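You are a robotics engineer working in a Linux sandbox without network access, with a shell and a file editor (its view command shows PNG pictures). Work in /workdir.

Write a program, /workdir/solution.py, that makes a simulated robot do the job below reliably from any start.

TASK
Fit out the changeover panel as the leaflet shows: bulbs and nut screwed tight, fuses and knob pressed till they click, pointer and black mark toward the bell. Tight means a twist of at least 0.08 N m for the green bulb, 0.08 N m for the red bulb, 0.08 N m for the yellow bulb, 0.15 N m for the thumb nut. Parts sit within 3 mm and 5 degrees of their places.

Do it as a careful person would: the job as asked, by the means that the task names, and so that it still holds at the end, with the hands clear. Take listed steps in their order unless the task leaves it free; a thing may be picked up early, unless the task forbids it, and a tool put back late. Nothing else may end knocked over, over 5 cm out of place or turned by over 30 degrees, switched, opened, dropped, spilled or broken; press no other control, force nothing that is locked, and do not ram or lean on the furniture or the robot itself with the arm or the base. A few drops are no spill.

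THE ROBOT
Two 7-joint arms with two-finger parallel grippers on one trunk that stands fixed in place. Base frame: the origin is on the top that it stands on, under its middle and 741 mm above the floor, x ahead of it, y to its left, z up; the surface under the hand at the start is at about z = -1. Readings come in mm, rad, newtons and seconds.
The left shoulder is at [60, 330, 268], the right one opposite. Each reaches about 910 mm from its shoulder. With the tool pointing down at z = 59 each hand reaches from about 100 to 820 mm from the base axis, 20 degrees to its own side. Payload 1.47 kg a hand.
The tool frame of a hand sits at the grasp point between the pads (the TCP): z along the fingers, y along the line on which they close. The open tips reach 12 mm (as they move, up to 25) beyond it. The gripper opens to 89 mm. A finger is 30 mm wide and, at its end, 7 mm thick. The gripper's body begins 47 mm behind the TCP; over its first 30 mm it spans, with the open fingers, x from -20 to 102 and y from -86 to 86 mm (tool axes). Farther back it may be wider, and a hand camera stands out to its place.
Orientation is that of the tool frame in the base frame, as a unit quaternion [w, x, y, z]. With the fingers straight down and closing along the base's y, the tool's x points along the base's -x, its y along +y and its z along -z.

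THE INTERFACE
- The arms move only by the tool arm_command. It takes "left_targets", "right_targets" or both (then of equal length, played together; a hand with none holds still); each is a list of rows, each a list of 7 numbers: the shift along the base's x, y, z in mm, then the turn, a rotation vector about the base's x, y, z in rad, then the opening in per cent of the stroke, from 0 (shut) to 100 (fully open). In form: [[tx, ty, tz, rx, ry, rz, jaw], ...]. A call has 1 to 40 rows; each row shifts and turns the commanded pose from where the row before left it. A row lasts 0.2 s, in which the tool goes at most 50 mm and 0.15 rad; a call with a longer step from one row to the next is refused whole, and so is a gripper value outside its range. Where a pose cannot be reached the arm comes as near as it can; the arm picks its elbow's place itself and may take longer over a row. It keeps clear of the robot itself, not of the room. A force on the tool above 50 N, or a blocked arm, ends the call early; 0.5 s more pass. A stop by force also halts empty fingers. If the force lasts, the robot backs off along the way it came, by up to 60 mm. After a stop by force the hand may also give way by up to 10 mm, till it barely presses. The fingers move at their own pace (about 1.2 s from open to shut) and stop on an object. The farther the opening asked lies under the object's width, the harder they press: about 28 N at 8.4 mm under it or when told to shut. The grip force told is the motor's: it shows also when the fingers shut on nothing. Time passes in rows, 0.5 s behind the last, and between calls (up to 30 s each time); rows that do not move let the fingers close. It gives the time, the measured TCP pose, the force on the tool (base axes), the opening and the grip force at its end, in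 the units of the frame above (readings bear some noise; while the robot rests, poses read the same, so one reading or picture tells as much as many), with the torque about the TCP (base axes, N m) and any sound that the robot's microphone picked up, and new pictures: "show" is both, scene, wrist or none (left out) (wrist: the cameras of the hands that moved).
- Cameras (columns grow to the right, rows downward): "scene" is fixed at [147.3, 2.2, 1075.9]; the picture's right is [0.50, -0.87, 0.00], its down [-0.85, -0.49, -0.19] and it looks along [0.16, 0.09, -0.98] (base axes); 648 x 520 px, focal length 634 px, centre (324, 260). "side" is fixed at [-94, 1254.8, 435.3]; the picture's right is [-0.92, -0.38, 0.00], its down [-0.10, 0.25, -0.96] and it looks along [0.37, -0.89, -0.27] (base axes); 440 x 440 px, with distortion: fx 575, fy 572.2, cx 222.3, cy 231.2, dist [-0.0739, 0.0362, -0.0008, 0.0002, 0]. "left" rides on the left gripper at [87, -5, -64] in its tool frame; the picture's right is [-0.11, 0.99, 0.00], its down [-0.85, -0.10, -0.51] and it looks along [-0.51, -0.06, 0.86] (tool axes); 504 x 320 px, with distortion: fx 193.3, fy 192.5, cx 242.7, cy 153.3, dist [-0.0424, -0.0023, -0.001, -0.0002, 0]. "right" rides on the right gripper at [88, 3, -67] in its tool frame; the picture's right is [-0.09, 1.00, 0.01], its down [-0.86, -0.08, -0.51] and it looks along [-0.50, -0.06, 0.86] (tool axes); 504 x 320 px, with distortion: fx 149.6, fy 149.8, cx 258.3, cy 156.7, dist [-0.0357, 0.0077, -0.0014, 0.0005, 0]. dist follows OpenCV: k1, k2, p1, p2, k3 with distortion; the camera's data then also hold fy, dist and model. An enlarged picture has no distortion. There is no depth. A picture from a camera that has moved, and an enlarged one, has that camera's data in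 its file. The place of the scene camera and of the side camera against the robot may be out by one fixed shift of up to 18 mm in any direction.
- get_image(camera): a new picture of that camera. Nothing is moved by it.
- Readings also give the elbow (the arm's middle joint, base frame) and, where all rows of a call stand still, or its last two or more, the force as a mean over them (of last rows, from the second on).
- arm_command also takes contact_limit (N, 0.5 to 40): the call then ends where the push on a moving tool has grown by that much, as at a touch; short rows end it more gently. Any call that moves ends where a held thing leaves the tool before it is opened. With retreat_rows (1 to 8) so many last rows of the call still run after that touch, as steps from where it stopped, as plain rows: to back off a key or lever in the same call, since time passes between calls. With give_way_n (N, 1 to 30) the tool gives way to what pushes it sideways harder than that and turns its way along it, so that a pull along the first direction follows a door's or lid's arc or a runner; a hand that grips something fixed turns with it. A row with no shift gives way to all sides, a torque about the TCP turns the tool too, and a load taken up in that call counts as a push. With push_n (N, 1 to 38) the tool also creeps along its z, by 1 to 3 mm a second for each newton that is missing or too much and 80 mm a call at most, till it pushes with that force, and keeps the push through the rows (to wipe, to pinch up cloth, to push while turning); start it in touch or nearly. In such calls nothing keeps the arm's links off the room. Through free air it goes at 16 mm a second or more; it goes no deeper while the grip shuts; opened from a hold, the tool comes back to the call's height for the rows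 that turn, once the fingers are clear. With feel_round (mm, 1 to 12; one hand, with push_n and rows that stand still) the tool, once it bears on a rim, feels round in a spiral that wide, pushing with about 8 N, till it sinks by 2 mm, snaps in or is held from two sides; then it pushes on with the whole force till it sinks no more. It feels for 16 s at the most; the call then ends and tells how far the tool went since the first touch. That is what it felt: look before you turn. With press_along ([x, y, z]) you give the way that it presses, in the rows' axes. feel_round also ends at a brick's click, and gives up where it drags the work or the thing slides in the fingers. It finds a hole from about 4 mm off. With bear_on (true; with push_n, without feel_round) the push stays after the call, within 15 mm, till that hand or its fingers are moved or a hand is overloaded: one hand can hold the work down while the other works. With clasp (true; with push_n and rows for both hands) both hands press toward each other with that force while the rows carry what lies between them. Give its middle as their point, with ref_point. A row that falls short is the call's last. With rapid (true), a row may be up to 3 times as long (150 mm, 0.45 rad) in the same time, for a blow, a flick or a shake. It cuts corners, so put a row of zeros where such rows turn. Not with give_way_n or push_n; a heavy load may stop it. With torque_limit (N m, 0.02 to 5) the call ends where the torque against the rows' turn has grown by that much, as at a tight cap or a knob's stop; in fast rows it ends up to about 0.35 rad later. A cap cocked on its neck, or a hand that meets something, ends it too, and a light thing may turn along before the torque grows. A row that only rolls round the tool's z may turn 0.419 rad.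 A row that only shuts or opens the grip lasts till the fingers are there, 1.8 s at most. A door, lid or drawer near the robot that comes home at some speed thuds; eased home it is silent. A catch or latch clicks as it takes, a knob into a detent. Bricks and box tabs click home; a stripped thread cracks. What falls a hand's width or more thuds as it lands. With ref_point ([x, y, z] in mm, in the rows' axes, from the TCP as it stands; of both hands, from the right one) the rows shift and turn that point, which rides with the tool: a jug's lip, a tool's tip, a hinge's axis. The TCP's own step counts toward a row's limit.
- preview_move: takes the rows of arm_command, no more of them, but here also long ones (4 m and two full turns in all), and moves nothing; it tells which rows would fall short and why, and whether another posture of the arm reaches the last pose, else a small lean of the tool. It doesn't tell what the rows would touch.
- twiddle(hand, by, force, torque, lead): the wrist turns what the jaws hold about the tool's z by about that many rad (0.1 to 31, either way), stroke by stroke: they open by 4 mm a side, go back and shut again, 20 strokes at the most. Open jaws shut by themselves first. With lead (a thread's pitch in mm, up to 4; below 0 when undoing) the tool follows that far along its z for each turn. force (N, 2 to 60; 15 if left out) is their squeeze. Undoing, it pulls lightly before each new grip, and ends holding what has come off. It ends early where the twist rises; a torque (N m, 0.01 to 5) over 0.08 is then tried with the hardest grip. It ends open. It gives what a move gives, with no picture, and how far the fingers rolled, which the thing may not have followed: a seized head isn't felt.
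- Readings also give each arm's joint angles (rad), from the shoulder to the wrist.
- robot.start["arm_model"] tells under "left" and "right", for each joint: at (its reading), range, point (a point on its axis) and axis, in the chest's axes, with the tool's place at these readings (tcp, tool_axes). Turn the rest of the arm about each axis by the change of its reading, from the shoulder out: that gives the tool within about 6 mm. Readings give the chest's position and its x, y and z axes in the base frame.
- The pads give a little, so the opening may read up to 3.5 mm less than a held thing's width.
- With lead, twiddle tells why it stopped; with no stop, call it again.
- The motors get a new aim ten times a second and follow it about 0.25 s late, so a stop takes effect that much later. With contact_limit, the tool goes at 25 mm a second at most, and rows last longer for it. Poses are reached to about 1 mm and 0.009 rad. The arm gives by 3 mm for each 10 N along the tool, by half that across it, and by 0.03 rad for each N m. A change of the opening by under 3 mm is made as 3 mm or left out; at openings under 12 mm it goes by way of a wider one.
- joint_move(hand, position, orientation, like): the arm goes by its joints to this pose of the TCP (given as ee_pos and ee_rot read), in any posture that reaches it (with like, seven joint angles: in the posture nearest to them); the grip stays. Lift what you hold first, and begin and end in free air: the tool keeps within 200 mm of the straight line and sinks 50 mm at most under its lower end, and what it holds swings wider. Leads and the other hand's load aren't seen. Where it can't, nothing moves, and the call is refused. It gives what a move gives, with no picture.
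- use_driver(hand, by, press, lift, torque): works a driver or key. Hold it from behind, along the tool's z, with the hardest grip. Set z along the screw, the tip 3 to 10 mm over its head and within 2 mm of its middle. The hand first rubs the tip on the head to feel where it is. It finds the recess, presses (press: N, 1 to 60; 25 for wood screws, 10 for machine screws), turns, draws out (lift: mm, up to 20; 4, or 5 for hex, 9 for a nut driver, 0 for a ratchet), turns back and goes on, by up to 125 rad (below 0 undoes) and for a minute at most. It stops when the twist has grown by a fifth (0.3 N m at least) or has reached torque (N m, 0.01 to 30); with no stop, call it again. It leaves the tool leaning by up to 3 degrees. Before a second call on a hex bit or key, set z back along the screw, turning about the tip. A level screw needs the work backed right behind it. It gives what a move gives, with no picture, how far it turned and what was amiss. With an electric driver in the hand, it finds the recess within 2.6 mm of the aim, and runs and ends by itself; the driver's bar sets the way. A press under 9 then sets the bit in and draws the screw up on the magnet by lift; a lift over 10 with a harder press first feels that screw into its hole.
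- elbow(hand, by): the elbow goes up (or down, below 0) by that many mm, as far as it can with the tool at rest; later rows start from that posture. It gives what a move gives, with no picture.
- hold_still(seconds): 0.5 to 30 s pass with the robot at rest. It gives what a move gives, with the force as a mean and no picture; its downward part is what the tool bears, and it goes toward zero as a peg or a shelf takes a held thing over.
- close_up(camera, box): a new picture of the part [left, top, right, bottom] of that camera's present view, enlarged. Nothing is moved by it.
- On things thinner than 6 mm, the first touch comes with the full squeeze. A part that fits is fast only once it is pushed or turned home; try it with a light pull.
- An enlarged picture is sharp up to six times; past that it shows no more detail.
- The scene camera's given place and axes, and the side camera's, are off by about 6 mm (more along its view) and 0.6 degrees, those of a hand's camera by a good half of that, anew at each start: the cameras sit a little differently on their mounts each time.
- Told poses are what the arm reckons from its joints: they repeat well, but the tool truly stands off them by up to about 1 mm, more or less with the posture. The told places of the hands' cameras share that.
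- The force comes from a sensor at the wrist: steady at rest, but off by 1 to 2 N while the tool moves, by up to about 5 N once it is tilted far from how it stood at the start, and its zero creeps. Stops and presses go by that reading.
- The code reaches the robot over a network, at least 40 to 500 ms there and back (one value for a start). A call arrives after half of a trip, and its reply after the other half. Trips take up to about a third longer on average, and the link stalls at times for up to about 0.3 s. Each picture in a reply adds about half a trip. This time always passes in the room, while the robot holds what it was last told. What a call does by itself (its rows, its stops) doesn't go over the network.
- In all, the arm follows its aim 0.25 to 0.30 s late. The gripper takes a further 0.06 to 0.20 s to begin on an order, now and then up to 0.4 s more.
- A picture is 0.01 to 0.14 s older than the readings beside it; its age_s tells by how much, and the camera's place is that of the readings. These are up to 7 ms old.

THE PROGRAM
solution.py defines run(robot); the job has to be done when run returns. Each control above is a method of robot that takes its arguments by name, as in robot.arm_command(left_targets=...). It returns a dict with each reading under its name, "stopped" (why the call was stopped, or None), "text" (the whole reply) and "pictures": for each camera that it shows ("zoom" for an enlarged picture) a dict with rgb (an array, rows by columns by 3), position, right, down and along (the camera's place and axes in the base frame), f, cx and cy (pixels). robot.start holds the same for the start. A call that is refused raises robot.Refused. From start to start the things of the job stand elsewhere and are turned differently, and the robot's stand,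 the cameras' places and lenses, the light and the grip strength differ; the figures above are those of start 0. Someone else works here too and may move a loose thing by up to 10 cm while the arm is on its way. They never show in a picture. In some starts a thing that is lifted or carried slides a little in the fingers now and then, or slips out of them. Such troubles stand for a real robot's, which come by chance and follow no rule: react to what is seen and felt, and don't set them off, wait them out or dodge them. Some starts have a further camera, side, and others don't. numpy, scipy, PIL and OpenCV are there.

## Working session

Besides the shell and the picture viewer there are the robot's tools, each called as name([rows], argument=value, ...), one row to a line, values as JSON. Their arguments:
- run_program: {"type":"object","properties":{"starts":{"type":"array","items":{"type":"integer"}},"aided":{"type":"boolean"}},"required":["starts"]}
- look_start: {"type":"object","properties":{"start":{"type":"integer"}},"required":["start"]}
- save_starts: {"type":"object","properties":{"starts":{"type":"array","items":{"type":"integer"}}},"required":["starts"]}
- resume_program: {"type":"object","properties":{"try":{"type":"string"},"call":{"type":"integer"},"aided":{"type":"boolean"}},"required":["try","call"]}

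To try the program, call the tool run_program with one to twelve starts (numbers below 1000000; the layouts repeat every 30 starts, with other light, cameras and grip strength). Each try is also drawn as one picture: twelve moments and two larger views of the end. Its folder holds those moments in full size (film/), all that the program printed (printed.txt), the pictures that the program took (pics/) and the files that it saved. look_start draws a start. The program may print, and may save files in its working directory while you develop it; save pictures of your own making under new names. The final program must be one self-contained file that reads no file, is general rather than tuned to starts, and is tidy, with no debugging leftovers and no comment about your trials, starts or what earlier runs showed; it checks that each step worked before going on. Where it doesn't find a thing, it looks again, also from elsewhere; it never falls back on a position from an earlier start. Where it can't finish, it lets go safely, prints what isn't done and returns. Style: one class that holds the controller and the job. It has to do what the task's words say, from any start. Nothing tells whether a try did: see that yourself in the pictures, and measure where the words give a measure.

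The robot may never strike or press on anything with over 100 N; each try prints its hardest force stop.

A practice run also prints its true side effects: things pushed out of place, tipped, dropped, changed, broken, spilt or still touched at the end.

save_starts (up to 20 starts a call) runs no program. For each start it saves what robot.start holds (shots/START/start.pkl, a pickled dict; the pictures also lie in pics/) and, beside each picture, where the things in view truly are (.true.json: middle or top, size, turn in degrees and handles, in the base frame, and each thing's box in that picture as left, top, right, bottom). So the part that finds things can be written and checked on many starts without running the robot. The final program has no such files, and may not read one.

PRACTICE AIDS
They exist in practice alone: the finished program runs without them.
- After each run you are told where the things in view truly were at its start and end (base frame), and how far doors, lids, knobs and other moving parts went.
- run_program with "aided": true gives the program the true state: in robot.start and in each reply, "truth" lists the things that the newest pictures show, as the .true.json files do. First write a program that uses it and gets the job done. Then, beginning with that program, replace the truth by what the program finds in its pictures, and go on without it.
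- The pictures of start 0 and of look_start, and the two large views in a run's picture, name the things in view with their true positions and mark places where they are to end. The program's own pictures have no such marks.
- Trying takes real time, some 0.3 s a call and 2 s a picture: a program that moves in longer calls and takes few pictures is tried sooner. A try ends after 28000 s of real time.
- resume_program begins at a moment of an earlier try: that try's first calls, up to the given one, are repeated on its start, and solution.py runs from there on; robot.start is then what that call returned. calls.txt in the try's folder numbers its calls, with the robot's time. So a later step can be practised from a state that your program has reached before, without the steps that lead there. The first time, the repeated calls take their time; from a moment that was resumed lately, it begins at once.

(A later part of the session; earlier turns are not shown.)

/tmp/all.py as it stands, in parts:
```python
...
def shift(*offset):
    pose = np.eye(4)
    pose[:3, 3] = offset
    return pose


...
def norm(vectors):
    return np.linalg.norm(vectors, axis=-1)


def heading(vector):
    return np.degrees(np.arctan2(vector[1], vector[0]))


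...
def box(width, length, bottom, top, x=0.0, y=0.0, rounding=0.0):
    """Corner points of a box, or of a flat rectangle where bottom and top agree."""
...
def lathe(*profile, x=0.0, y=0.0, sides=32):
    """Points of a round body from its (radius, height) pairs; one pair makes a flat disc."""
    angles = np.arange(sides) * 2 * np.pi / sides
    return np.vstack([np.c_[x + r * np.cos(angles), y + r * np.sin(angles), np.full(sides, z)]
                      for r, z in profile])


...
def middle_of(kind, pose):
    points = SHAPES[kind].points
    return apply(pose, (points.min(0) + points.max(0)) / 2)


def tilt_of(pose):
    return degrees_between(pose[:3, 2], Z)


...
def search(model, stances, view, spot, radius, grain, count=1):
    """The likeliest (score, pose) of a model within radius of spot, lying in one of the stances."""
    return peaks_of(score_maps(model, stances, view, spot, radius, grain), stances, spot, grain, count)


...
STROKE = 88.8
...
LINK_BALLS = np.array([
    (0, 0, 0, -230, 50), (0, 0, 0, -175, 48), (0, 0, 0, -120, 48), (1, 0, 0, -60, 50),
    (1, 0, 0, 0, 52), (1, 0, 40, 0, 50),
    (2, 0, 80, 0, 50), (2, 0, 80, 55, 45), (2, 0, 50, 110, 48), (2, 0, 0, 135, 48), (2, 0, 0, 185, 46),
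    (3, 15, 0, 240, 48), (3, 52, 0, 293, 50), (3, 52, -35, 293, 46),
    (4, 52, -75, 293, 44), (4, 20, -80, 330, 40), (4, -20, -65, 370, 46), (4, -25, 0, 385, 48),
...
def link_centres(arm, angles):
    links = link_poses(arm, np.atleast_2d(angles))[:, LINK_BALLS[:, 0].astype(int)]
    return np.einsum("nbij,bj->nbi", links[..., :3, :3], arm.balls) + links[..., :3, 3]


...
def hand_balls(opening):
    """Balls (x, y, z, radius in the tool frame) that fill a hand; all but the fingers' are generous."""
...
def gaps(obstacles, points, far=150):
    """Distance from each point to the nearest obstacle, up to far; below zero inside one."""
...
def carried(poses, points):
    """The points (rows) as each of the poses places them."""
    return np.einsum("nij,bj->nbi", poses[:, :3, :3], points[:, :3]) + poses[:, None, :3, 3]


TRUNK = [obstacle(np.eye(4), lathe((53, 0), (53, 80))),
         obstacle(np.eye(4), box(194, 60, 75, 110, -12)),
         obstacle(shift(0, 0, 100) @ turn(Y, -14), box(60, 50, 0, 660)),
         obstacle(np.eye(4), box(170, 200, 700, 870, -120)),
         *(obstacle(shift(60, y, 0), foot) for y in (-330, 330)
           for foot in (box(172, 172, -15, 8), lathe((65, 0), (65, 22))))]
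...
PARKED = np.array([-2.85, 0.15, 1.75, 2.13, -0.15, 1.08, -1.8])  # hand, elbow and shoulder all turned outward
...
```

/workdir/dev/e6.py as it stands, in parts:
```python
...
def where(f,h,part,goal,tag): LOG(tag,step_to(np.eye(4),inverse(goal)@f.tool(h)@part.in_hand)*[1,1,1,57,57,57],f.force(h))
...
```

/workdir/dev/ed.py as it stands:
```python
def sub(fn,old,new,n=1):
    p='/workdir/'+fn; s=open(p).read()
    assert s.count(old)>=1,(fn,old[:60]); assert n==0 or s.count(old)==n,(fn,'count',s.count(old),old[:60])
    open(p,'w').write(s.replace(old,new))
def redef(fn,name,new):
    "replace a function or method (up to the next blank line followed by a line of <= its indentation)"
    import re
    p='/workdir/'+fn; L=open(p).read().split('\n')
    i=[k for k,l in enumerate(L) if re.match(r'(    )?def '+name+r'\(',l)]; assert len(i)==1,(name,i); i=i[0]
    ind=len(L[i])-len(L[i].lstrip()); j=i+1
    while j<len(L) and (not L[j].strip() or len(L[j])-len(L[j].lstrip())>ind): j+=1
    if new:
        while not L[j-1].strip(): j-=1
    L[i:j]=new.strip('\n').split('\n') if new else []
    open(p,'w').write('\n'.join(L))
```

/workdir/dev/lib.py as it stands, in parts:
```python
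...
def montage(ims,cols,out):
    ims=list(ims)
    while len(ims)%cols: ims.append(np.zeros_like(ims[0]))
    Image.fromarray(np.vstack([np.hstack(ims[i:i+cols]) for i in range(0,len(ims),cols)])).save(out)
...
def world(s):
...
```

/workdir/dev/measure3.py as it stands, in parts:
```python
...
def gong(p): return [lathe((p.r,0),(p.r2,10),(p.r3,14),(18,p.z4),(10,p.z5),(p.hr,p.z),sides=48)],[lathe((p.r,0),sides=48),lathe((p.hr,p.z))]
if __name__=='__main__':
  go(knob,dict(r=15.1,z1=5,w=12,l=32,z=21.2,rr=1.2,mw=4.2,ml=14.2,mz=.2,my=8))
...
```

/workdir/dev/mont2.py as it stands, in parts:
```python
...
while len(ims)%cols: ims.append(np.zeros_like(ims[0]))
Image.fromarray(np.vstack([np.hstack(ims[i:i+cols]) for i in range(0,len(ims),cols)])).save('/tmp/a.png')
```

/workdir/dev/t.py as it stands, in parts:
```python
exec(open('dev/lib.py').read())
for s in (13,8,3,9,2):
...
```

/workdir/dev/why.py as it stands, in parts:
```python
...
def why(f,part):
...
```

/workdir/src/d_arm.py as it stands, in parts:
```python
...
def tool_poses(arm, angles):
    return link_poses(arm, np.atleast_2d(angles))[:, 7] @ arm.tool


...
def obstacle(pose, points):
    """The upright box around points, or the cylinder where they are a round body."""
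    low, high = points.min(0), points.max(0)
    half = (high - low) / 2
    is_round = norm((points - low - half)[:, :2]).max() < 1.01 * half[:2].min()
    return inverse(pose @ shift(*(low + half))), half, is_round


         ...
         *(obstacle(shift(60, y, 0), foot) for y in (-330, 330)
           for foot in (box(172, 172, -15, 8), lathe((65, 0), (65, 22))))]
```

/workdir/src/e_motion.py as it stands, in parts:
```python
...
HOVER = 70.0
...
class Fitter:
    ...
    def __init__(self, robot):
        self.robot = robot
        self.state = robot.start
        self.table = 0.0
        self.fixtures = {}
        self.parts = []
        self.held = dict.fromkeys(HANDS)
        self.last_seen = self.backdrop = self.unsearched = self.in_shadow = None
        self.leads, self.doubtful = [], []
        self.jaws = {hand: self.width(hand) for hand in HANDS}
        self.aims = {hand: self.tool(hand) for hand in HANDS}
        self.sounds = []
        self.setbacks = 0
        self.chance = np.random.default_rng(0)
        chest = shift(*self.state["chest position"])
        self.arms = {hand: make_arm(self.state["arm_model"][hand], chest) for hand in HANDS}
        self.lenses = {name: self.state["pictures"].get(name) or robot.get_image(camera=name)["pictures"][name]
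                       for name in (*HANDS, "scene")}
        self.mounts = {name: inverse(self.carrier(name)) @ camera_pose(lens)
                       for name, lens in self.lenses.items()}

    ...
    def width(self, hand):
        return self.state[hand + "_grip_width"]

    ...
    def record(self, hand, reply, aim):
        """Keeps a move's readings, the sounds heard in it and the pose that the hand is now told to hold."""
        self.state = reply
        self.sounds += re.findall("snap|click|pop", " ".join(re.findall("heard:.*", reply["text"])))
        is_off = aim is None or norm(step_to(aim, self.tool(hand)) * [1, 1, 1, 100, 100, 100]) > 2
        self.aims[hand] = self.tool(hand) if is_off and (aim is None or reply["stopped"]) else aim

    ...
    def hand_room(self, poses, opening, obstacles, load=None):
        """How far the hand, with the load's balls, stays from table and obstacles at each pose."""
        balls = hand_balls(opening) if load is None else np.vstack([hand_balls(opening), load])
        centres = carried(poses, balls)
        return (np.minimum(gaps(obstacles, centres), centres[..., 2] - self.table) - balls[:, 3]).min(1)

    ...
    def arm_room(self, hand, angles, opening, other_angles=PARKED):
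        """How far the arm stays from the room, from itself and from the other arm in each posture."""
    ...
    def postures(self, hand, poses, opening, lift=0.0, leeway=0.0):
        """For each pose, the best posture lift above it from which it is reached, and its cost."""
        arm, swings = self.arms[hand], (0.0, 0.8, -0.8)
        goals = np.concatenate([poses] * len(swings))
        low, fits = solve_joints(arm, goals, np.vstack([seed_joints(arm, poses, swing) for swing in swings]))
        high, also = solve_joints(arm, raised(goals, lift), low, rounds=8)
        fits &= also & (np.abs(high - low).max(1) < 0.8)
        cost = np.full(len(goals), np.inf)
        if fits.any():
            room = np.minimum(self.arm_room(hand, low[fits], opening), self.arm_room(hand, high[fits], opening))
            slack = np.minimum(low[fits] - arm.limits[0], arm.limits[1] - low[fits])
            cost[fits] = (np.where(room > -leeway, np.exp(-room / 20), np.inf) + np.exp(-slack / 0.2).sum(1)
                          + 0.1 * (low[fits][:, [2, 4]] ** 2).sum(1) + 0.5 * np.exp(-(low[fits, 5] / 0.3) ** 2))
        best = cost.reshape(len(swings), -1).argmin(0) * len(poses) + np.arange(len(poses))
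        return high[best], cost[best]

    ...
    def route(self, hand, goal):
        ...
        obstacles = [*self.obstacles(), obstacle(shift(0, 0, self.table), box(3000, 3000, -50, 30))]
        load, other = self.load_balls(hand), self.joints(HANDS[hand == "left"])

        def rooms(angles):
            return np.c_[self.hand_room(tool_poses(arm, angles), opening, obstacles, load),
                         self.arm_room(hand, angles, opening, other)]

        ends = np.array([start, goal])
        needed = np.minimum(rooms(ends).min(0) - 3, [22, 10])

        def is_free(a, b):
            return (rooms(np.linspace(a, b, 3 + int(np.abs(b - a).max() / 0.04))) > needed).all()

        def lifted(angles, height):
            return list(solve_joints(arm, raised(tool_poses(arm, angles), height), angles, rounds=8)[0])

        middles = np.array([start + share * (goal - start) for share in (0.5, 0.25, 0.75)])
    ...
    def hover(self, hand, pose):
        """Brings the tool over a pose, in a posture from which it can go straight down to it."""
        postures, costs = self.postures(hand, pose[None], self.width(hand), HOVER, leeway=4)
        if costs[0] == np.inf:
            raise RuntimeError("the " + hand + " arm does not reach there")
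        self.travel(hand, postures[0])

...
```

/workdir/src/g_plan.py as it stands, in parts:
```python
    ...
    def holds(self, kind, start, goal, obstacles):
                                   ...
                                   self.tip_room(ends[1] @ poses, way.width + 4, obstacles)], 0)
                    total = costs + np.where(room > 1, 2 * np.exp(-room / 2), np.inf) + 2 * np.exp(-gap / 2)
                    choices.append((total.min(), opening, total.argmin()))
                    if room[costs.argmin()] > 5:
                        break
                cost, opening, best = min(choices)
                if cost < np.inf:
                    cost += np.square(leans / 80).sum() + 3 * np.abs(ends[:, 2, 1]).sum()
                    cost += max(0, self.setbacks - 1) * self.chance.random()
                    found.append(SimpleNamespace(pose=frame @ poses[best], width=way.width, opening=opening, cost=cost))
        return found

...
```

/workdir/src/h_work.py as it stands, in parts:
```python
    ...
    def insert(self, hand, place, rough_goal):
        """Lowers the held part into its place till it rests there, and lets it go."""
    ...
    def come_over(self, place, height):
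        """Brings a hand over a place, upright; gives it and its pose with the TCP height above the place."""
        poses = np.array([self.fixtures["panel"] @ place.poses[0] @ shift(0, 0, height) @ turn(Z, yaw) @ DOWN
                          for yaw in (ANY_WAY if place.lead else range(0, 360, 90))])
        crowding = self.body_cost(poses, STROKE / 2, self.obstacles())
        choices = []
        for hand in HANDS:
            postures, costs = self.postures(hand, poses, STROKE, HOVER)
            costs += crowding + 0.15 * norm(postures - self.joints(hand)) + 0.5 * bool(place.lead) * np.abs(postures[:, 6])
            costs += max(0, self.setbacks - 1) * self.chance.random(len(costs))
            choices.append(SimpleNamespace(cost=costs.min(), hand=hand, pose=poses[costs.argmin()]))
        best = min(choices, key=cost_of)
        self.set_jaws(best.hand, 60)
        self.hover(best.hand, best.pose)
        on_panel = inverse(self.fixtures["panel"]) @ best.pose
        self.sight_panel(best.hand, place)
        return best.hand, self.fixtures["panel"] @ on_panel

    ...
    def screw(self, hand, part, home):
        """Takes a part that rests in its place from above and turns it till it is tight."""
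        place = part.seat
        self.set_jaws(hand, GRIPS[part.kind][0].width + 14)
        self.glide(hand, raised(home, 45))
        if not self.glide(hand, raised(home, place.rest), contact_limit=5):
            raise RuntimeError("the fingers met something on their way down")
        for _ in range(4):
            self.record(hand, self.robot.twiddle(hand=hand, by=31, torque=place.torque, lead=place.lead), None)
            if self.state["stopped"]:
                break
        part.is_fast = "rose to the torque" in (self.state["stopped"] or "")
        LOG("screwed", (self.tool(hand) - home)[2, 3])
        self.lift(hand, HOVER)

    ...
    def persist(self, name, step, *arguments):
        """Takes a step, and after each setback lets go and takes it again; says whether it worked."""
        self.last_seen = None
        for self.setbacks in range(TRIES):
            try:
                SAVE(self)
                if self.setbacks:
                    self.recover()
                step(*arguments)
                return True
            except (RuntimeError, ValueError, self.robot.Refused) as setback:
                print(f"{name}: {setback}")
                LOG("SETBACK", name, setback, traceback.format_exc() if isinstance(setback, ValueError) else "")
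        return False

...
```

run_program(starts=[6,2])

```text
start 6: the program ran to its end; ended at 141 s after 318 calls; force stops 0; side effects: none; picture: runs/026_start6/film.png
truly, at the start (base frame, mm): changeover panel middle [343.0, -205.0, 26.0], turned -80.0 degrees; switch cover middle [578.0, -526.0, 9.0], turned 176.0 degrees; bell gong middle [167.0, -396.0, 4.0], turned -77.0 degrees; green bulb middle [167.0, -153.0, 8.0], turned 122.0 degrees; red bulb middle [461.0, 74.0, 8.0], turned -6.0 degrees; yellow bulb middle [493.0, -154.0, 8.0], turned 31.0 degrees; porcelain fuse middle [70.0, -164.0, 5.0], turned -53.0 degrees; porcelain fuse middle [344.0, 236.0, 5.0], turned 49.0 degrees; porcelain fuse middle [126.0, 149.0, 5.0], turned -103.0 degrees; pointer knob middle [169.0, -296.0, 4.0], turned -180.0 degrees; thumb nut middle [449.0, -478.0, 1.0], turned 15.0 degrees; leaflet middle [660.0, -141.0, 126.0], turned -81.0 degrees; bulb block middle [306.0, 27.0, 6.0], turned -82.0 degrees; grooved block middle [325.0, 118.0, 3.0], turned -74.0 degrees
truly, at the end (base frame, mm): changeover panel middle [343.0, -205.0, 26.0], turned -80.0 degrees; switch cover middle [578.0, -526.0, 9.0], turned 176.0 degrees; bell gong middle [167.0, -396.0, 4.0], turned -77.0 degrees; green bulb middle [167.0, -153.0, 8.0], turned 122.0 degrees; red bulb middle [461.0, 74.0, 8.0], turned -6.0 degrees; yellow bulb middle [493.0, -154.0, 8.0], turned 31.0 degrees; porcelain fuse middle [70.0, -164.0, 5.0], turned -53.0 degrees; porcelain fuse middle [344.0, 236.0, 5.0], turned 49.0 degrees; porcelain fuse middle [126.0, 149.0, 5.0], turned -103.0 degrees; pointer knob middle [169.0, -296.0, 4.0], turned -180.0 degrees; thumb nut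 middle [449.0, -478.0, 1.0], turned 15.0 degrees; leaflet middle [660.0, -141.0, 126.0], turned -81.0 degrees; tomato paste tin middle [569.0, 733.0, 51.0], turned -69.0 degrees; bulb block middle [306.0, 27.0, 6.0], turned -82.0 degrees

start 2: the program ran to its end; ended at 220 s after 318 calls; force stops 0; side effects: none; picture: runs/026_start2/film.png
truly, at the start (base frame, mm): changeover panel middle [273.0, -43.0, 29.0], turned -81.0 degrees; switch cover middle [333.0, -263.0, 11.0], turned 148.0 degrees; bell gong middle [257.0, -484.0, 6.0], turned 180.0 degrees; green bulb middle [111.0, -45.0, 10.0], turned 165.0 degrees; red bulb middle [480.0, 39.0, 10.0], turned 97.0 degrees; yellow bulb middle [452.0, 198.0, 10.0], turned 65.0 degrees; porcelain fuse middle [41.0, 204.0, 7.0], turned 12.0 degrees; porcelain fuse middle [202.0, 381.0, 7.0], turned -170.0 degrees; porcelain fuse middle [284.0, 364.0, 7.0], turned -13.0 degrees; pointer knob middle [220.0, -265.0, 7.0], turned 151.0 degrees; thumb nut middle [262.0, -409.0, 3.0], turned -54.0 degrees; leaflet middle [631.0, -9.0, 129.0], turned -81.0 degrees; bulb block middle [261.0, 182.0, 8.0], turned -81.0 degrees; grooved block middle [286.0, 287.0, 6.0], turned -89.0 degrees; broad beans tin middle [730.0, -497.0, 50.0], turned -43.0 degrees
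truly, at the end (base frame, mm): changeover panel middle [273.0, -43.0, 29.0], turned -81.0 degrees; switch cover middle [333.0, -263.0, 11.0], turned 148.0 degrees; bell gong middle [257.0, -484.0, 6.0], turned 180.0 degrees; green bulb middle [111.0, -45.0, 10.0], turned 165.0 degrees; red bulb middle [480.0, 39.0, 10.0], turned 97.0 degrees; yellow bulb middle [452.0, 198.0, 10.0], turned 65.0 degrees; porcelain fuse middle [41.0, 204.0, 7.0], turned 12.0 degrees; porcelain fuse middle [202.0, 381.0, 7.0], turned -170.0 degrees; porcelain fuse middle [284.0, 364.0, 7.0], turned -13.0 degrees; pointer knob middle [220.0, -265.0, 7.0], turned 151.0 degrees; thumb nut middle [262.0, -409.0, 3.0], turned -54.0 degrees; tomato paste tin middle [506.0, 894.0, 54.0], turned -68.0 degrees; broad beans tin middle [730.0, -497.0, 50.0], turned -43.0 degrees; leaflet middle [631.0, -9.0, 129.0], turned -81.0 degrees; scrap tray middle [95.0, 1061.0, 7.0], turned -81.0 degrees; istikan tea glass middle [576.0, 533.0, 41.0], turned -131.0 degrees
```

```bash
cd /workdir && cat runs/026_*/log.txt | cut -c1-300; python3 - <<'EOF'
import pickle,glob,re,collections
D=sum((pickle.load(open(f,'rb')) for f in glob.glob('/workdir/runs/026_*/probe.pkl')),[])
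C=collections.Counter((d[0],d[1][1],re.sub(r'short by [\d.]+ mm and [\d.]+ rad','',re.sub(r'\[.*?\]','[]',d[4]))) for d in D)
for k,v in sorted(C.items()): print(v,k)
EOF
```

```text
6 ('left', np.float64(-330.0), 'left hand would fall short: row 1, 2, 3 (row 1: the arm is stretched; ; no clear posture reaches the last pose from here)')
10 ('left', np.float64(-330.0), 'left hand would fall short: row 1, 3 (row 1: the arm is stretched; ; no clear posture reaches the last pose from here)')
1 ('left', np.float64(-330.0), 'left hand would fall short: row 1, 3 (row 1: the arm is stretched; ; no clear posture reaches the last pose from here; it does with the tool turned by [] rad about the base axes)')
278 ('left', np.float64(-330.0), "left hand would fall short: row 3 (row 3: the arm would meet the robot's body; ; no clear posture reaches the last pose from here)")
5 ('left', np.float64(-330.0), "left hand would fall short: row 3 (row 3: the arm would meet the robot's body; ; no clear posture reaches the last pose from here; it does with the tool turned by [] rad about the base axes)")
22 ('left', np.float64(0.0), 'every row is in reach')
1 ('left', np.float64(0.0), 'left hand would fall short: row 2, 3 (row 2: the arm would meet the other arm; ; another posture of the arm reaches the last pose)')
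2 ('left', np.float64(0.0), 'left hand would fall short: row 2, 3 (row 2: the arm would meet the other arm; ; no clear posture reaches the last pose from here)')
1 ('left', np.float64(0.0), 'left hand would fall short: row 2, 3 (row 2: the arm would meet the other arm; ; no clear posture reaches the last pose from here; it does with the tool turned by [] rad about the base axes)')
2 ('left', np.float64(0.0), "left hand would fall short: row 2, 3 (row 2: the arm would meet the robot's body; ; no clear posture reaches the last pose from here)")
101 ('left', np.float64(0.0), "left hand would fall short: row 3 (row 3: the arm would meet the robot's body; ; no clear posture reaches the last pose from here)")
31 ('left', np.float64(0.0), "left hand would fall short: row 3 (row 3: the arm would meet the robot's body; ; no clear posture reaches the last pose from here; it does with the tool turned by [] rad about the base axes)")
28 ('right', np.float64(-330.0), 'right hand would fall short: row 3 (row 3: joint 4 at its end (1 is at the shoulder); ; no clear posture reaches the last pose from here)')
112 ('right', np.float64(-330.0), "right hand would fall short: row 3 (row 3: the arm would meet the robot's body; ; no clear posture reaches the last pose from here)")
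```

```bash
cd /workdir && cat > dev/probe.py <<'EOF'
exec(open('dev/lib.py').read())
D=sum((pickle.load(open(f,'rb')) for f in glob.glob('/workdir/runs/026_*/probe.pkl')),[])
def data(hand,y):
    out=[]
    for h,ax,P,d,t,q in D:
        m=re.search(r"short: row 3 \(row 3: the arm would meet the robot's body; short by ([\d.]+) mm and ([\d.]+)",t)
        if h==hand and ax[1]==y and m: out.append((shift(*(-d*(175-float(m[1]))))@P,float(m[2]),q))
    return out
f=world(6)
if __name__=='__main__':
    import matplotlib; matplotlib.use('Agg'); import matplotlib.pyplot as plt
    fig,A=plt.subplots(3,3,figsize=(15,13))
    for row,(hand,y) in zip(A,(('left',-330),('left',0),('right',-330))):
        B=data(hand,y); P=np.array([b[0] for b in B]); ax=np.array([60*(y!=0),y,0])
        # direction to the axis in the tool frame
        to=ax-P[:,:3,3]; to[:,2]=0; dist=norm(to); to/=dist[:,None]; loc=np.einsum('ni,nij->nj',to,P[:,:3,:3]); ang=np.degrees(np.arctan2(loc[:,1],loc[:,0])); lean=np.degrees(np.arcsin(loc[:,2]))
        row[0].scatter(ang,dist,c=lean,cmap='jet')
        for a,op in zip(row[1:],(22,STROKE)):
            hb=hand_balls(op); c=carried(P,hb)
            if y:
                oc=link_centres(f.arms['right'],PARKED)[0]; r=(norm(c[:,:,None]-oc)-hb[:,3,None]-LINK_BALLS[:,4]).min((1,2))
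            else: r=(gaps(TRUNK[:3],c)-hb[:,3]).min(1)
            a.scatter(ang,r,c=lean,cmap='jet'); a.set_title(f'{hand} {y} opening {op}'); a.grid()
    plt.tight_layout(); plt.savefig('/tmp/a.png',dpi=80)
EOF
python3 dev/probe.py
```

```text
Traceback (most recent call last):
  File "/workdir/dev/probe.py", line 11, in <module>
    import matplotlib; matplotlib.use('Agg'); import matplotlib.pyplot as plt
    ^^^^^^^^^^^^^^^^^
ModuleNotFoundError: No module named 'matplotlib'
```

View /tmp/a.png

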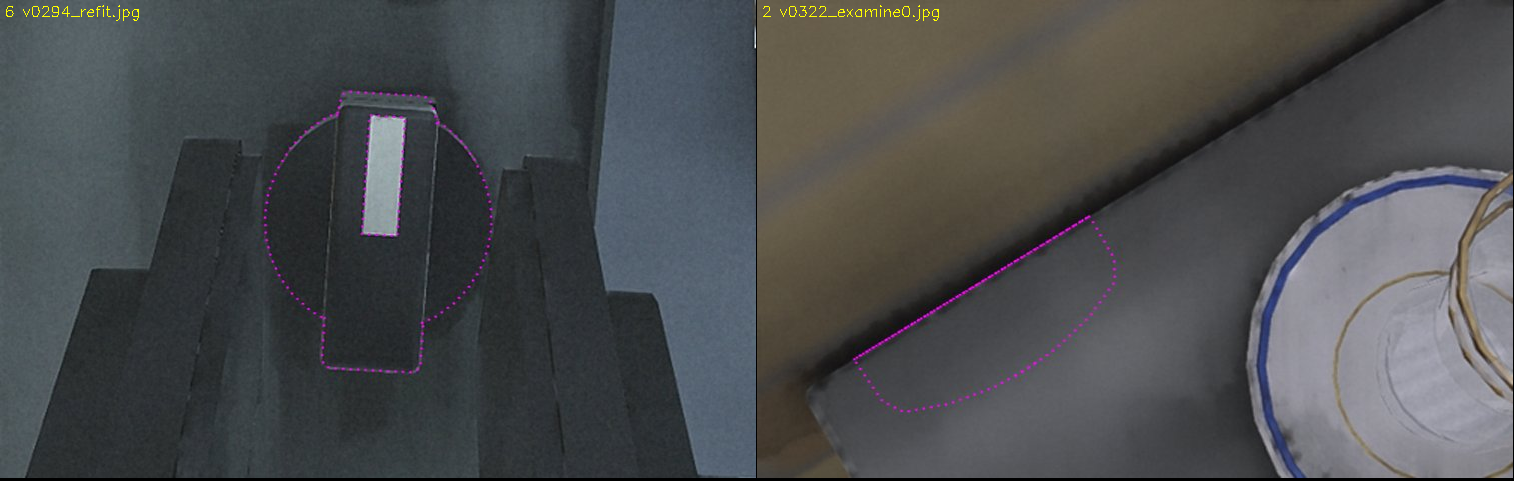

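```bash
cd /workdir && cat >> dev/lib.py <<'EOF'
def scatter(x,y,c=None,title='',size=(480,360)):
    W,H=size; im=np.full((H,W,3),255,np.uint8); x=np.asarray(x,float); y=np.asarray(y,float)
    def sc(v,a,b,V): return a+(b-a)*(v-V.min())/(np.ptp(V)+1e-9)
    for V,ax in ((x,0),(y,1)):
        st=10**np.floor(np.log10(np.ptp(V)/2.5+1e-9)); st*=[1,2,5][int(np.searchsorted([8,16],np.ptp(V)/st))]
        for t in np.arange(np.ceil(V.min()/st)*st,V.max(),st):
            p=int(sc(t,40,W-10,V) if ax==0 else sc(t,H-20,20,V))
            cv2.line(im,*(((p,20),(p,H-20)) if ax==0 else ((40,p),(W-10,p))),(220,220,220)); cv2.putText(im,f'{t:g}',(p-10,H-5) if ax==0 else (2,p+4),0,.4,(0,0,0))
    col=np.zeros((len(x),3)) if c is None else cv2.applyColorMap(sc(np.asarray(c,float),0,255,np.asarray(c,float)).astype(np.uint8)[:,None],cv2.COLORMAP_JET)[:,0,::-1]
    for a,b,k in zip(sc(x,40,W-10,x),sc(y,H-20,20,y),col): cv2.circle(im,(int(a),int(b)),3,tuple(map(int,k)),-1)
    cv2.putText(im,title,(45,14),0,.45,(0,0,0)); return im
EOF
python3 - <<'EOF'
s=open('/workdir/dev/probe.py').read()
s=s.replace("    import matplotlib; matplotlib.use('Agg'); import matplotlib.pyplot as plt\n    fig,A=plt.subplots(3,3,figsize=(15,13))\n    for row,(hand,y) in zip(A,(('left',-330),('left',0),('right',-330))):","    I=[]\n    for hand,y in (('left',-330),('left',0),('right',-330)):")
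s=s.replace("row[0].scatter(ang,dist,c=lean,cmap='jet')","I.append(scatter(ang,dist,lean))").replace("for a,op in zip(row[1:],(22,STROKE)):","for op in (22,STROKE):").replace("a.scatter(ang,r,c=lean,cmap='jet'); a.set_title(f'{hand} {y} opening {op}'); a.grid()","I.append(scatter(ang,r,lean,f'{hand} {y} opening {op}'))").replace("plt.tight_layout(); plt.savefig('/tmp/a.png',dpi=80)","montage(I,3,'/tmp/a.png')")
open('/workdir/dev/probe.py','w').write(s)
EOF
python3 dev/probe.py
```

```text
(no output)
```

View /tmp/a.png

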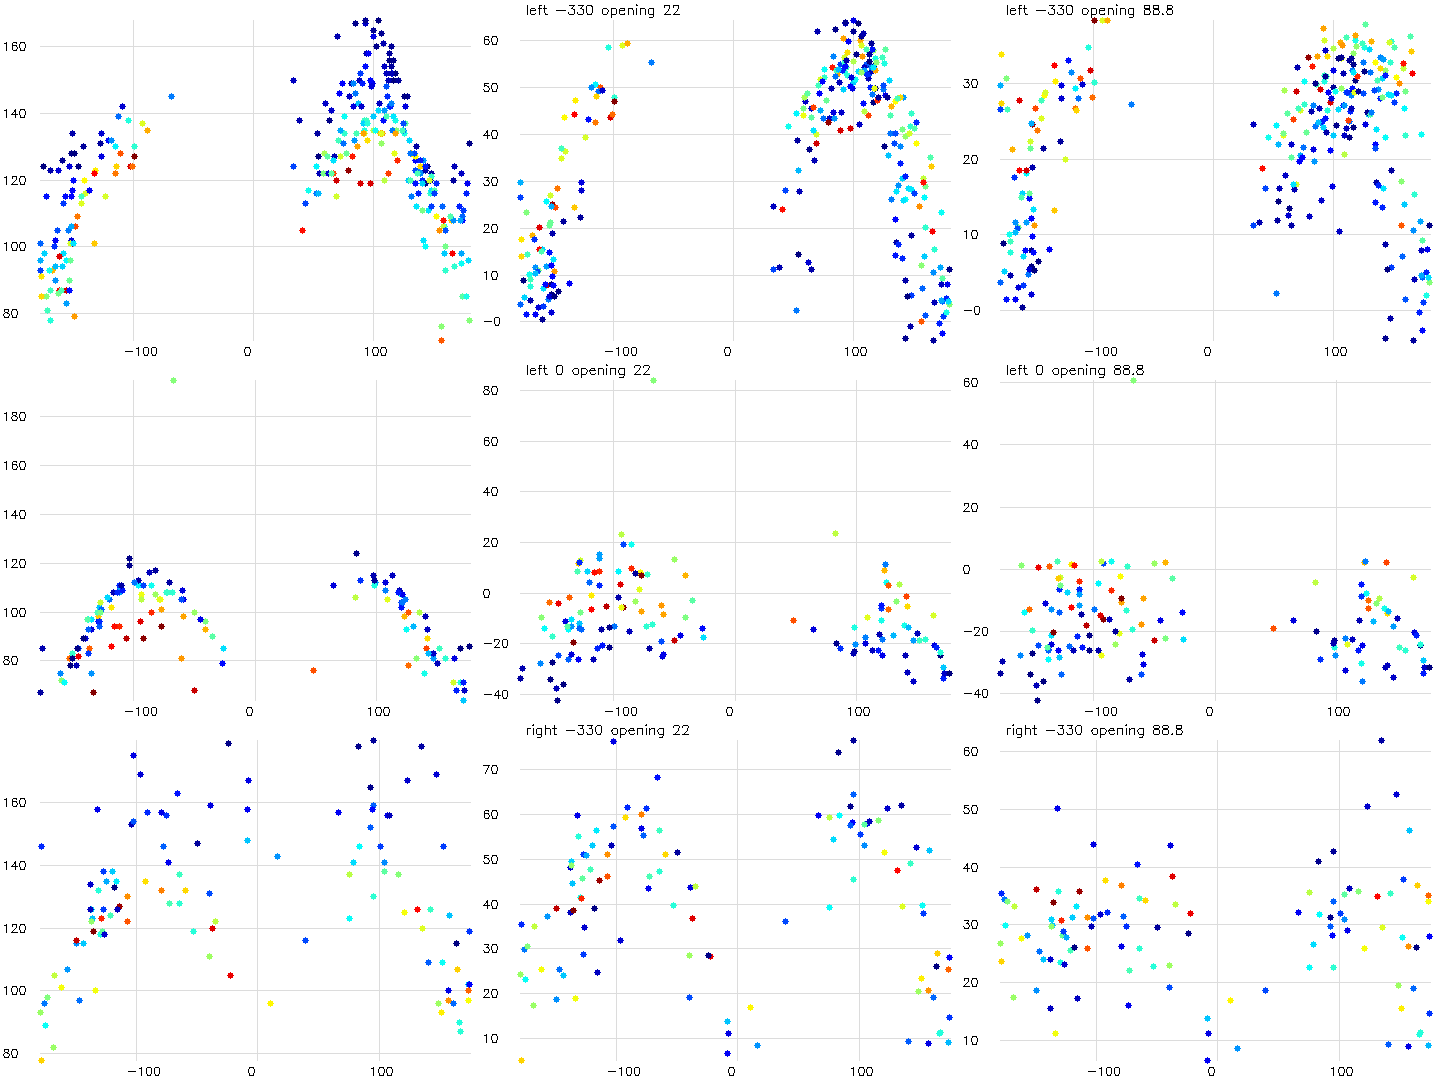

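```bash
cd /workdir && cat > dev/t.py <<'EOF'
__name__='x'; exec(open('dev/probe.py').read())
I=[]
for hand,y in (('left',-330),('left',0),('right',-330)):
    B=data(hand,y); P=np.array([b[0] for b in B]); ax=np.array([60*(y!=0),y,0])
    hb=hand_balls(STROKE); hb=hb[hb[:,0]>-50]
    c=carried(P,hb); r=norm((c-ax)[...,:2])-hb[:,3]; k=r.argmin(1); z=c[np.arange(len(k)),k,2]
    I+=[scatter(z,r.min(1),hb[k,2],f'{hand} {y} r vs z'),scatter(hb[k,2]+np.random.rand(len(k))*4,r.min(1),z,'r vs ball z'),scatter([heading(p[:3,3]-ax) for p in P],r.min(1),hb[k,2],'r vs azimuth')]
montage(I,3,'/tmp/a.png')
EOF
python3 dev/t.py; cat dev/reach.py dev/plan.py
```

```text
exec(open('dev/lib.py').read())
import os
if os.environ.get('P'): PARKED[:]=eval(os.environ['P'])
def can(f,part):
    ob=f.obstacles([part]); goal=shift(*f.free_spots(part)[0])@lying(part.kind,stances(part.kind)[0],[0])[0]
    H=f.holds(part.kind,part.pose,goal,ob)
    return min([np.inf]+[(f.reach_costs(h,H,part.pose[None],ob)[:,0]+[x.cost for x in H]).min() for h in HANDS if H]),len(H)
rng=np.random.default_rng(1); n=[0,0]; bad=[0,0]; keep=[]
for s in range(int(sys.argv[1]),int(sys.argv[2])):
    f=world(s)
    for pl in SEATS:
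        if not f.loose(pl): continue
        part=f.loose(pl)[0]; P0=part.pose; m=middle_of(part.kind,P0)*[1,1,0]
        for k in range(5):
            for _ in range(50 if k else 0):
                an=rng.uniform(0,6.28); part.pose=shift(*(m+rng.uniform(40,100)*np.array([np.cos(an),np.sin(an),0])))@turn(Z,rng.uniform(0,360))@shift(*-m)@P0
                pts=apply(part.pose,SHAPES[part.kind].points); pts[:,2]=f.table+3
                if gaps(f.obstacles([part]),np.vstack([pts,pts.mean(0)])).min()>8 and pts[:,0].min()>-30: break
            else: part.pose=P0
            c,nh=can(f,part); n[k>0]+=1
            if c>5: bad[k>0]+=c==np.inf; print(s,k,part.kind,middle_of(part.kind,part.pose)[:2].round(),round(c,1),nh,flush=True); keep.append((s,k,pickle.dumps(f.parts),[p is part for p in f.parts].index(True)))
        part.seat=pl; part.pose=f.fixtures['panel']@pl.poses[0]
print(bad,n); pickle.dump(keep,open(f'/tmp/hard{sys.argv[1]}.pkl','wb'))
exec(open('dev/lib.py').read())
for s in map(int,sys.argv[1:]):
    f=world(s); t0=time.time(); out=[]
    for pl in SEATS:
        for k in range(4):
            try: p=f.plan(pl); part=p.part
            except RuntimeError: part=f.loose(pl)[0]; out.append(f"{pl.kind[0]}:NONE{part.pose[:2,3].round()}"); break
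            T=part.pose@p.hold.pose
            if not p.is_last or p.cost>3.4: out.append(f"{pl.kind[0]}:{p.hand[0]} {p.cost:.1f} w{p.hold.width:.0f}/{p.hold.opening:.0f} a{degrees_between(T[:3,2],-Z):.0f}{'u' if T[2,0]>0.01 else 'd'}"+('' if p.is_last else f' {part.pose[:2,3].round()}>{p.goal[:2,3].round()}'.replace('.','')))
            part.pose=p.goal
            if p.is_last: break
        part.seat=pl; part.pose=f.fixtures['panel']@pl.poses[0]
    print(s,f'{time.time()-t0:.0f}s',' | '.join(out),flush=True)
```

View /tmp/a.png

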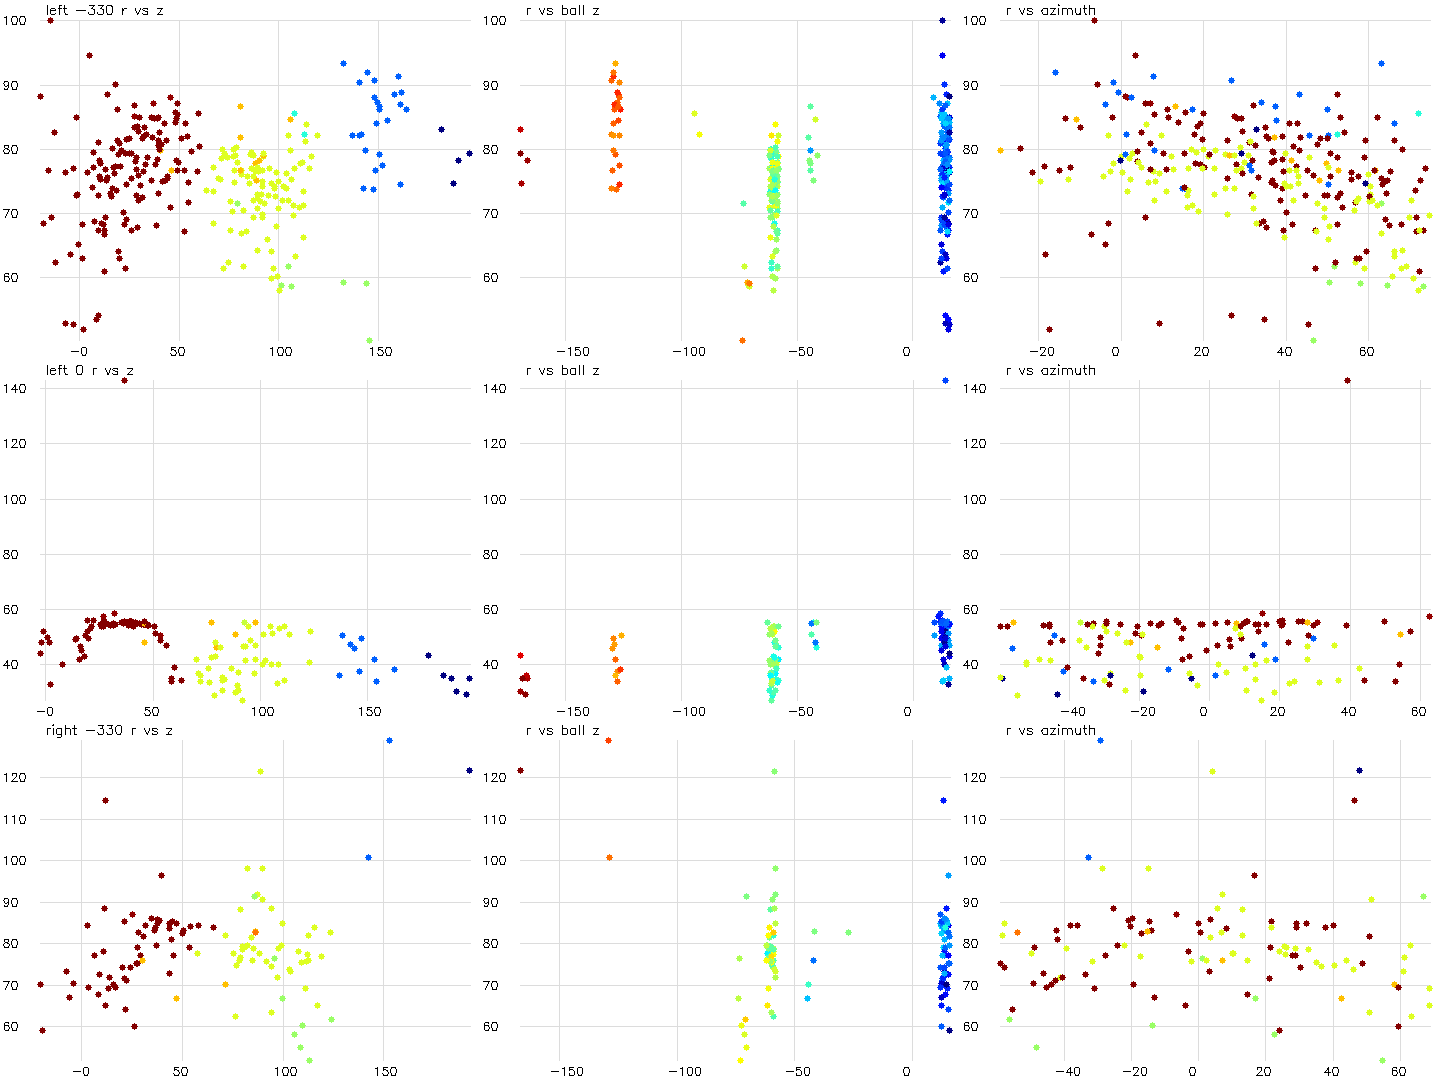

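```bash
cd /workdir && grep -h "out of reach" runs/0[12]*/log.txt | cut -c1-260 | sed -E 's/.*\[("|\x27)(left|right) hand/\2/' | sort | uniq -c | sort -rn | head
python3 - <<'EOF'
import sys; sys.path.insert(0,'dev')
from ed import *
sub('src/d_arm.py','''           for foot in (box(172, 172, -15, 8), lathe((65, 0), (65, 22))))]
''','''           for foot in (box(172, 172, -15, 8), lathe((65, 0), (65, 22))))]
GUARDED = [obstacle(shift(60, y, 0), lathe((87, -20), (87, 200))) for y in (-330, 330)]


def guard_room(poses, opening):
    """How far a gripper stays from the space round each arm's foot that the robot keeps it out of."""
    balls = hand_balls(opening)
    balls = balls[np.abs(balls[:, 0]) < 20]
    return (gaps(GUARDED, carried(poses, balls)) - balls[:, 3]).min(1)
''')
sub('src/e_motion.py','''        cost = np.full(len(goals), np.inf)
        if fits.any():''','''        guard = guard_room(goals, opening)
        fits &= guard > -14 - leeway
        cost = np.full(len(goals), np.inf)
        if fits.any():''')
sub('src/e_motion.py','''            cost[fits] = (np.where(room > -leeway, np.exp(-room / 20), np.inf) + np.exp(-slack / 0.2).sum(1)
                          + 0.1 * (low[fits][:, [2, 4]] ** 2).sum(1) + 0.5 * np.exp(-(low[fits, 5] / 0.3) ** 2))
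''','''            cost[fits] = (np.where(room > -leeway, np.exp(-room / 20), np.inf) + np.exp(-guard[fits] / 4)
                          + np.exp(-slack / 0.2).sum(1) + 0.1 * (low[fits][:, [2, 4]] ** 2).sum(1)
                          + 0.5 * np.exp(-(low[fits, 5] / 0.3) ** 2))
        for pose in self.failed_at:
            cost += 1.5 * np.exp(-np.square((goals - pose)[:, :3] / [0.4, 0.4, 0.4, 20]).sum((1, 2)))
''')
sub('src/e_motion.py','''            return np.c_[self.hand_room(tool_poses(arm, angles), opening, obstacles, load),
                         self.arm_room(hand, angles, opening, other)]
''','''            poses = tool_poses(arm, angles)
            return np.c_[self.hand_room(poses, opening, obstacles, load), guard_room(poses, opening),
                         self.arm_room(hand, angles, opening, other)]
''')
sub('src/e_motion.py','[22, 10])','[22, 10, 10])')
sub('src/e_motion.py','''        postures, costs = self.postures(hand, pose[None], self.width(hand), HOVER, leeway=4)
''','''        self.bound_for = [pose]
        postures, costs = self.postures(hand, pose[None], self.width(hand), HOVER, leeway=4)
''')
sub('src/e_motion.py','''        self.leads, self.doubtful = [], []
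''','''        self.leads, self.doubtful, self.bound_for, self.failed_at = [], [], [], []
''')
sub('src/e_motion.py','''        self.state = reply
''','''        self.state = dict(reply, stopped=reply["stopped"] or " ".join(re.findall("out of reach", reply["text"])))
''')
sub('src/e_motion.py','(aim is None or reply["stopped"])','(aim is None or self.state["stopped"])')
sub('src/h_work.py','''in (self.state["stopped"] or "")''','''in self.state["stopped"]''')
sub('src/g_plan.py','''                    cost += max(0, self.setbacks - 1) * self.chance.random()
''','')
sub('src/h_work.py','''            costs += max(0, self.setbacks - 1) * self.chance.random(len(costs))
''','')
sub('src/h_work.py','''        self.last_seen = None
        for self.setbacks''','''        self.last_seen, self.failed_at = None, []
        for self.setbacks''')
sub('src/h_work.py','''                print(f"{name}: {setback}")
''','''                print(f"{name}: {setback}")
                self.failed_at += self.bound_for
''')
EOF
(python3 dev/plan.py 0 1 2 3 4 5 6 7 8 9 > /tmp/p0 2>&1 & python3 dev/plan.py 10 11 12 13 14 15 16 17 18 19 > /tmp/p1 2>&1; wait); cat /tmp/p0 /tmp/p1
```

```text
      1 left out of reach, approached as far as the arm can: row 1 (row 1: the arm would meet the robot's body; short by 14.0 mm and 0.0 rad)"]
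      1 left out of reach, approached as far as the arm can: row 1 (row 1: the arm would meet the robot's body; short by 10.0 mm a
0 20s k:l 3.1 w32/50 a30d [ 160 -250]>[ 229 -200]
1 25s b:r 2.7 w28/46 a15u [478   7]>[520 260] | b:r 2.4 w28/46 a15d [216 246]>[304 295]
2 30s f:l 4.0 w52/70 a30d [220 384]>[201 516] | f:l 4.7 w36/54 a30d [ 23 200]>[321 384] | b:l 3.4 w28/46 a30u [140 -53]>[ 304 -315]
3 16s 
4 21s b:r 2.8 w28/46 a0d [120 132]>[150  30]
5 31s b:NONE[332. 256.] | b:r 2.9 w28/46 a15d [242 343]>[490 230]
6 47s f:r 3.1 w40/58 a0d [130 167]>[134 151] | f:l 4.5 w36/54 a0d [  59 -150]>[141  64] | k:l 4.4 w12/22 a45u [ 169 -296]>[151 -60] | b:l 2.5 w28/46 a0d [ 183 -179]>[ 150 -190] | b:r 2.3 w28/46 a0d [431  77]>[485  54] | b:l 2.5 w28/46 a0d [ 467 -170]>[ 510 -230]
7 25s b:l 2.4 w28/46 a0d [454 -46]>[490 -90] | b:r 3.3 w28/46 a15u [ 85 117]>[465  94]
8 23s f:l 3.5 w40/58 a35d | b:r 3.3 w61/71 a0d [325  85]>[496 165]
9 21s f:l 3.9 w40/58 a0d [500   1]>[481 364] | b:r 3.0 w28/46 a15d [216 240]>[135 106]
10 23s f:r 4.1 w52/70 a0d [211 157]>[194 211] | k:r 3.1 w12/30 a30d [  83 -453]>[ 150 -139]
11 25s f:r 3.5 w36/54 a15u [289 286]>[314 349] | f:r 4.1 w36/54 a15d [111 141]>[150  22]
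12 23s f:l 3.9 w40/50 a50u
13 22s f:l 4.0 w52/70 a15d [569 173]>[486 231] | b:r 2.5 w28/46 a0d [157 172]>[220 240]
14 25s f:r 3.9 w36/54 a15d [185 275]>[212 280] | f:r 4.1 w52/70 a15d [107 108]>[470 262]
15 17s f:r 3.9 w36/54 a15u [ 39 155]>[150 178]
16 32s f:r 3.1 w52/70 a0d [295 289]>[294 329] | f:r 4.0 w40/58 a15d | b:r 2.6 w28/46 a15d [225 232]>[264 315]
17 24s f:r 3.2 w52/70 a0d [499  27]>[439  24] | f:r 4.7 w52/70 a15d [148 215]>[314 351]
18 34s f:l 3.5 w40/58 a25d | f:l 4.0 w52/70 a30d [189 463]>[254 569] | k:l 5.4 w12/30 a45u [ 139 -269]>[ 189 -180] | b:r 2.3 w28/46 a0d [475  67]>[490 110]
19 27s f:r 3.9 w52/70 a15d [188 260]>[150 138] | b:r 4.1 w28/46 a30d [112 199]>[120 140] | b:l 2.9 w28/46 a15u [487  34]>[560 280]
```

```bash
cd /workdir && grep -h "PLAN.*bulb" runs/022_start5/log.txt | cut -c1-200; cat > dev/t.py <<'EOF'
__name__='x'; exec(open('dev/why.py').read())
f=world(5)
for p in f.parts: print(p.kind,p.colour,middle_of(p.kind,p.pose),tilt_of(p.pose))
p=[p for p in f.parts if p.kind=='bulb' and norm(p.pose[:2,3]-[332,256])<5][0]
f.parts=[q for q in f.parts if q is p or 'block' in q.kind]
why(f,p)
im=Image.open('shots/5/pics/000_scene.png'); print(im.size)
t=[t for t in json.load(open('shots/5/pics/000_scene.true.json'))['things'] if p.colour in t['name']]; print(t)
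EOF
python3 dev/t.py; ls runs/022_start5/*.jpg | wc -l;  ls runs/022_start5/*survey.jpg
```

```text
[694 c328] PLAN green bulb right False 3.19 61 79 15.00 [322.32 283.1    4.82] 90.06 [490.   170.35   4.76] 90.00
[737 c351] PLAN green bulb left True 1.35 28 46 40.00 [490.   170.35   4.76] 90.00 [395.22 166.43  24.16] 0.00
[763 c372] PLAN green bulb left True 1.37 28 46 40.01 [480.14 171.     4.79] 90.01 [395.22 166.43  24.16] 0.00
[790 c383] PLAN green bulb left True 1.47 28 46 25.98 [480.5  170.56   4.49] 90.98 [395.22 166.43  24.16] 0.00
[909 c420] PLAN red bulb right True 1.71 28 46 25.10 [515.18 256.84   4.81] 90.10 [380.07 102.1   24.16] 0.00
[1123 c503] PLAN yellow bulb left False 3.58 61 79 30.00 [245.04 385.08   4.71] 89.95 [239.65 560.     4.76] 90.00
[1155 c521] PLAN yellow bulb left True 1.39 28 46 40.00 [239.65 560.     4.76] 90.00 [364.45  36.33  24.16] 0.00
cover None [ 251.  -363.     5.1] 0.0
gong None [ 295. -199.    0.] 0.0
bulb green [352.  279.    4.1] 90.0
bulb red [486.  250.    4.1] 90.0
bulb yellow [222.  366.    4.1] 90.0
fuse None [359. 537.   1.] 90.0
fuse None [582. 368.   1.] 90.0
fuse None [494. 442.   1.] 90.0
knob None [ 433.02 -228.81    0.6 ] 0.0
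nut None [ 239. -250.   -3.] 0.0
bulb block None [332. 322.   2.] 0.0
grooved block None [317.  457.   -0.5] 0.0
bulb [352.  279.    4.1] 6
w28/38 z[ 0.33  0.65 -0.68] x[0.6  0.41 0.68] c4.2 body 0.7 l[100 108 114 181  33 380] 0.4 r[ 91 108 206 396  33 129] 0.3
(648, 520)
[{'name': 'green bulb', 'centre': [352.0, 279.0, 4.0], 'size': [28.0, 28.0, 61.0], 'yaw': 49.0, 'tilt': 90, 'foot_top_z': [-10.0, 18.0], 'box': [277, 188, 301, 216]}]
111
runs/022_start5/v0045_survey.jpg
runs/022_start5/v0251_survey.jpg
runs/022_start5/v0372_survey.jpg
```

```bash
cd /workdir && (python3 dev/reach.py 0 10 > /tmp/p0 2>&1 & python3 dev/reach.py 10 20 > /tmp/p1 2>&1; wait); cat /tmp/p0 /tmp/p1
```

```text
5 0 bulb [352. 279.] inf 6
[1, 0] [100, 400]
18 0 knob [ 140. -269.] 7.5 32
[np.int64(0), 0] [100, 400]
```

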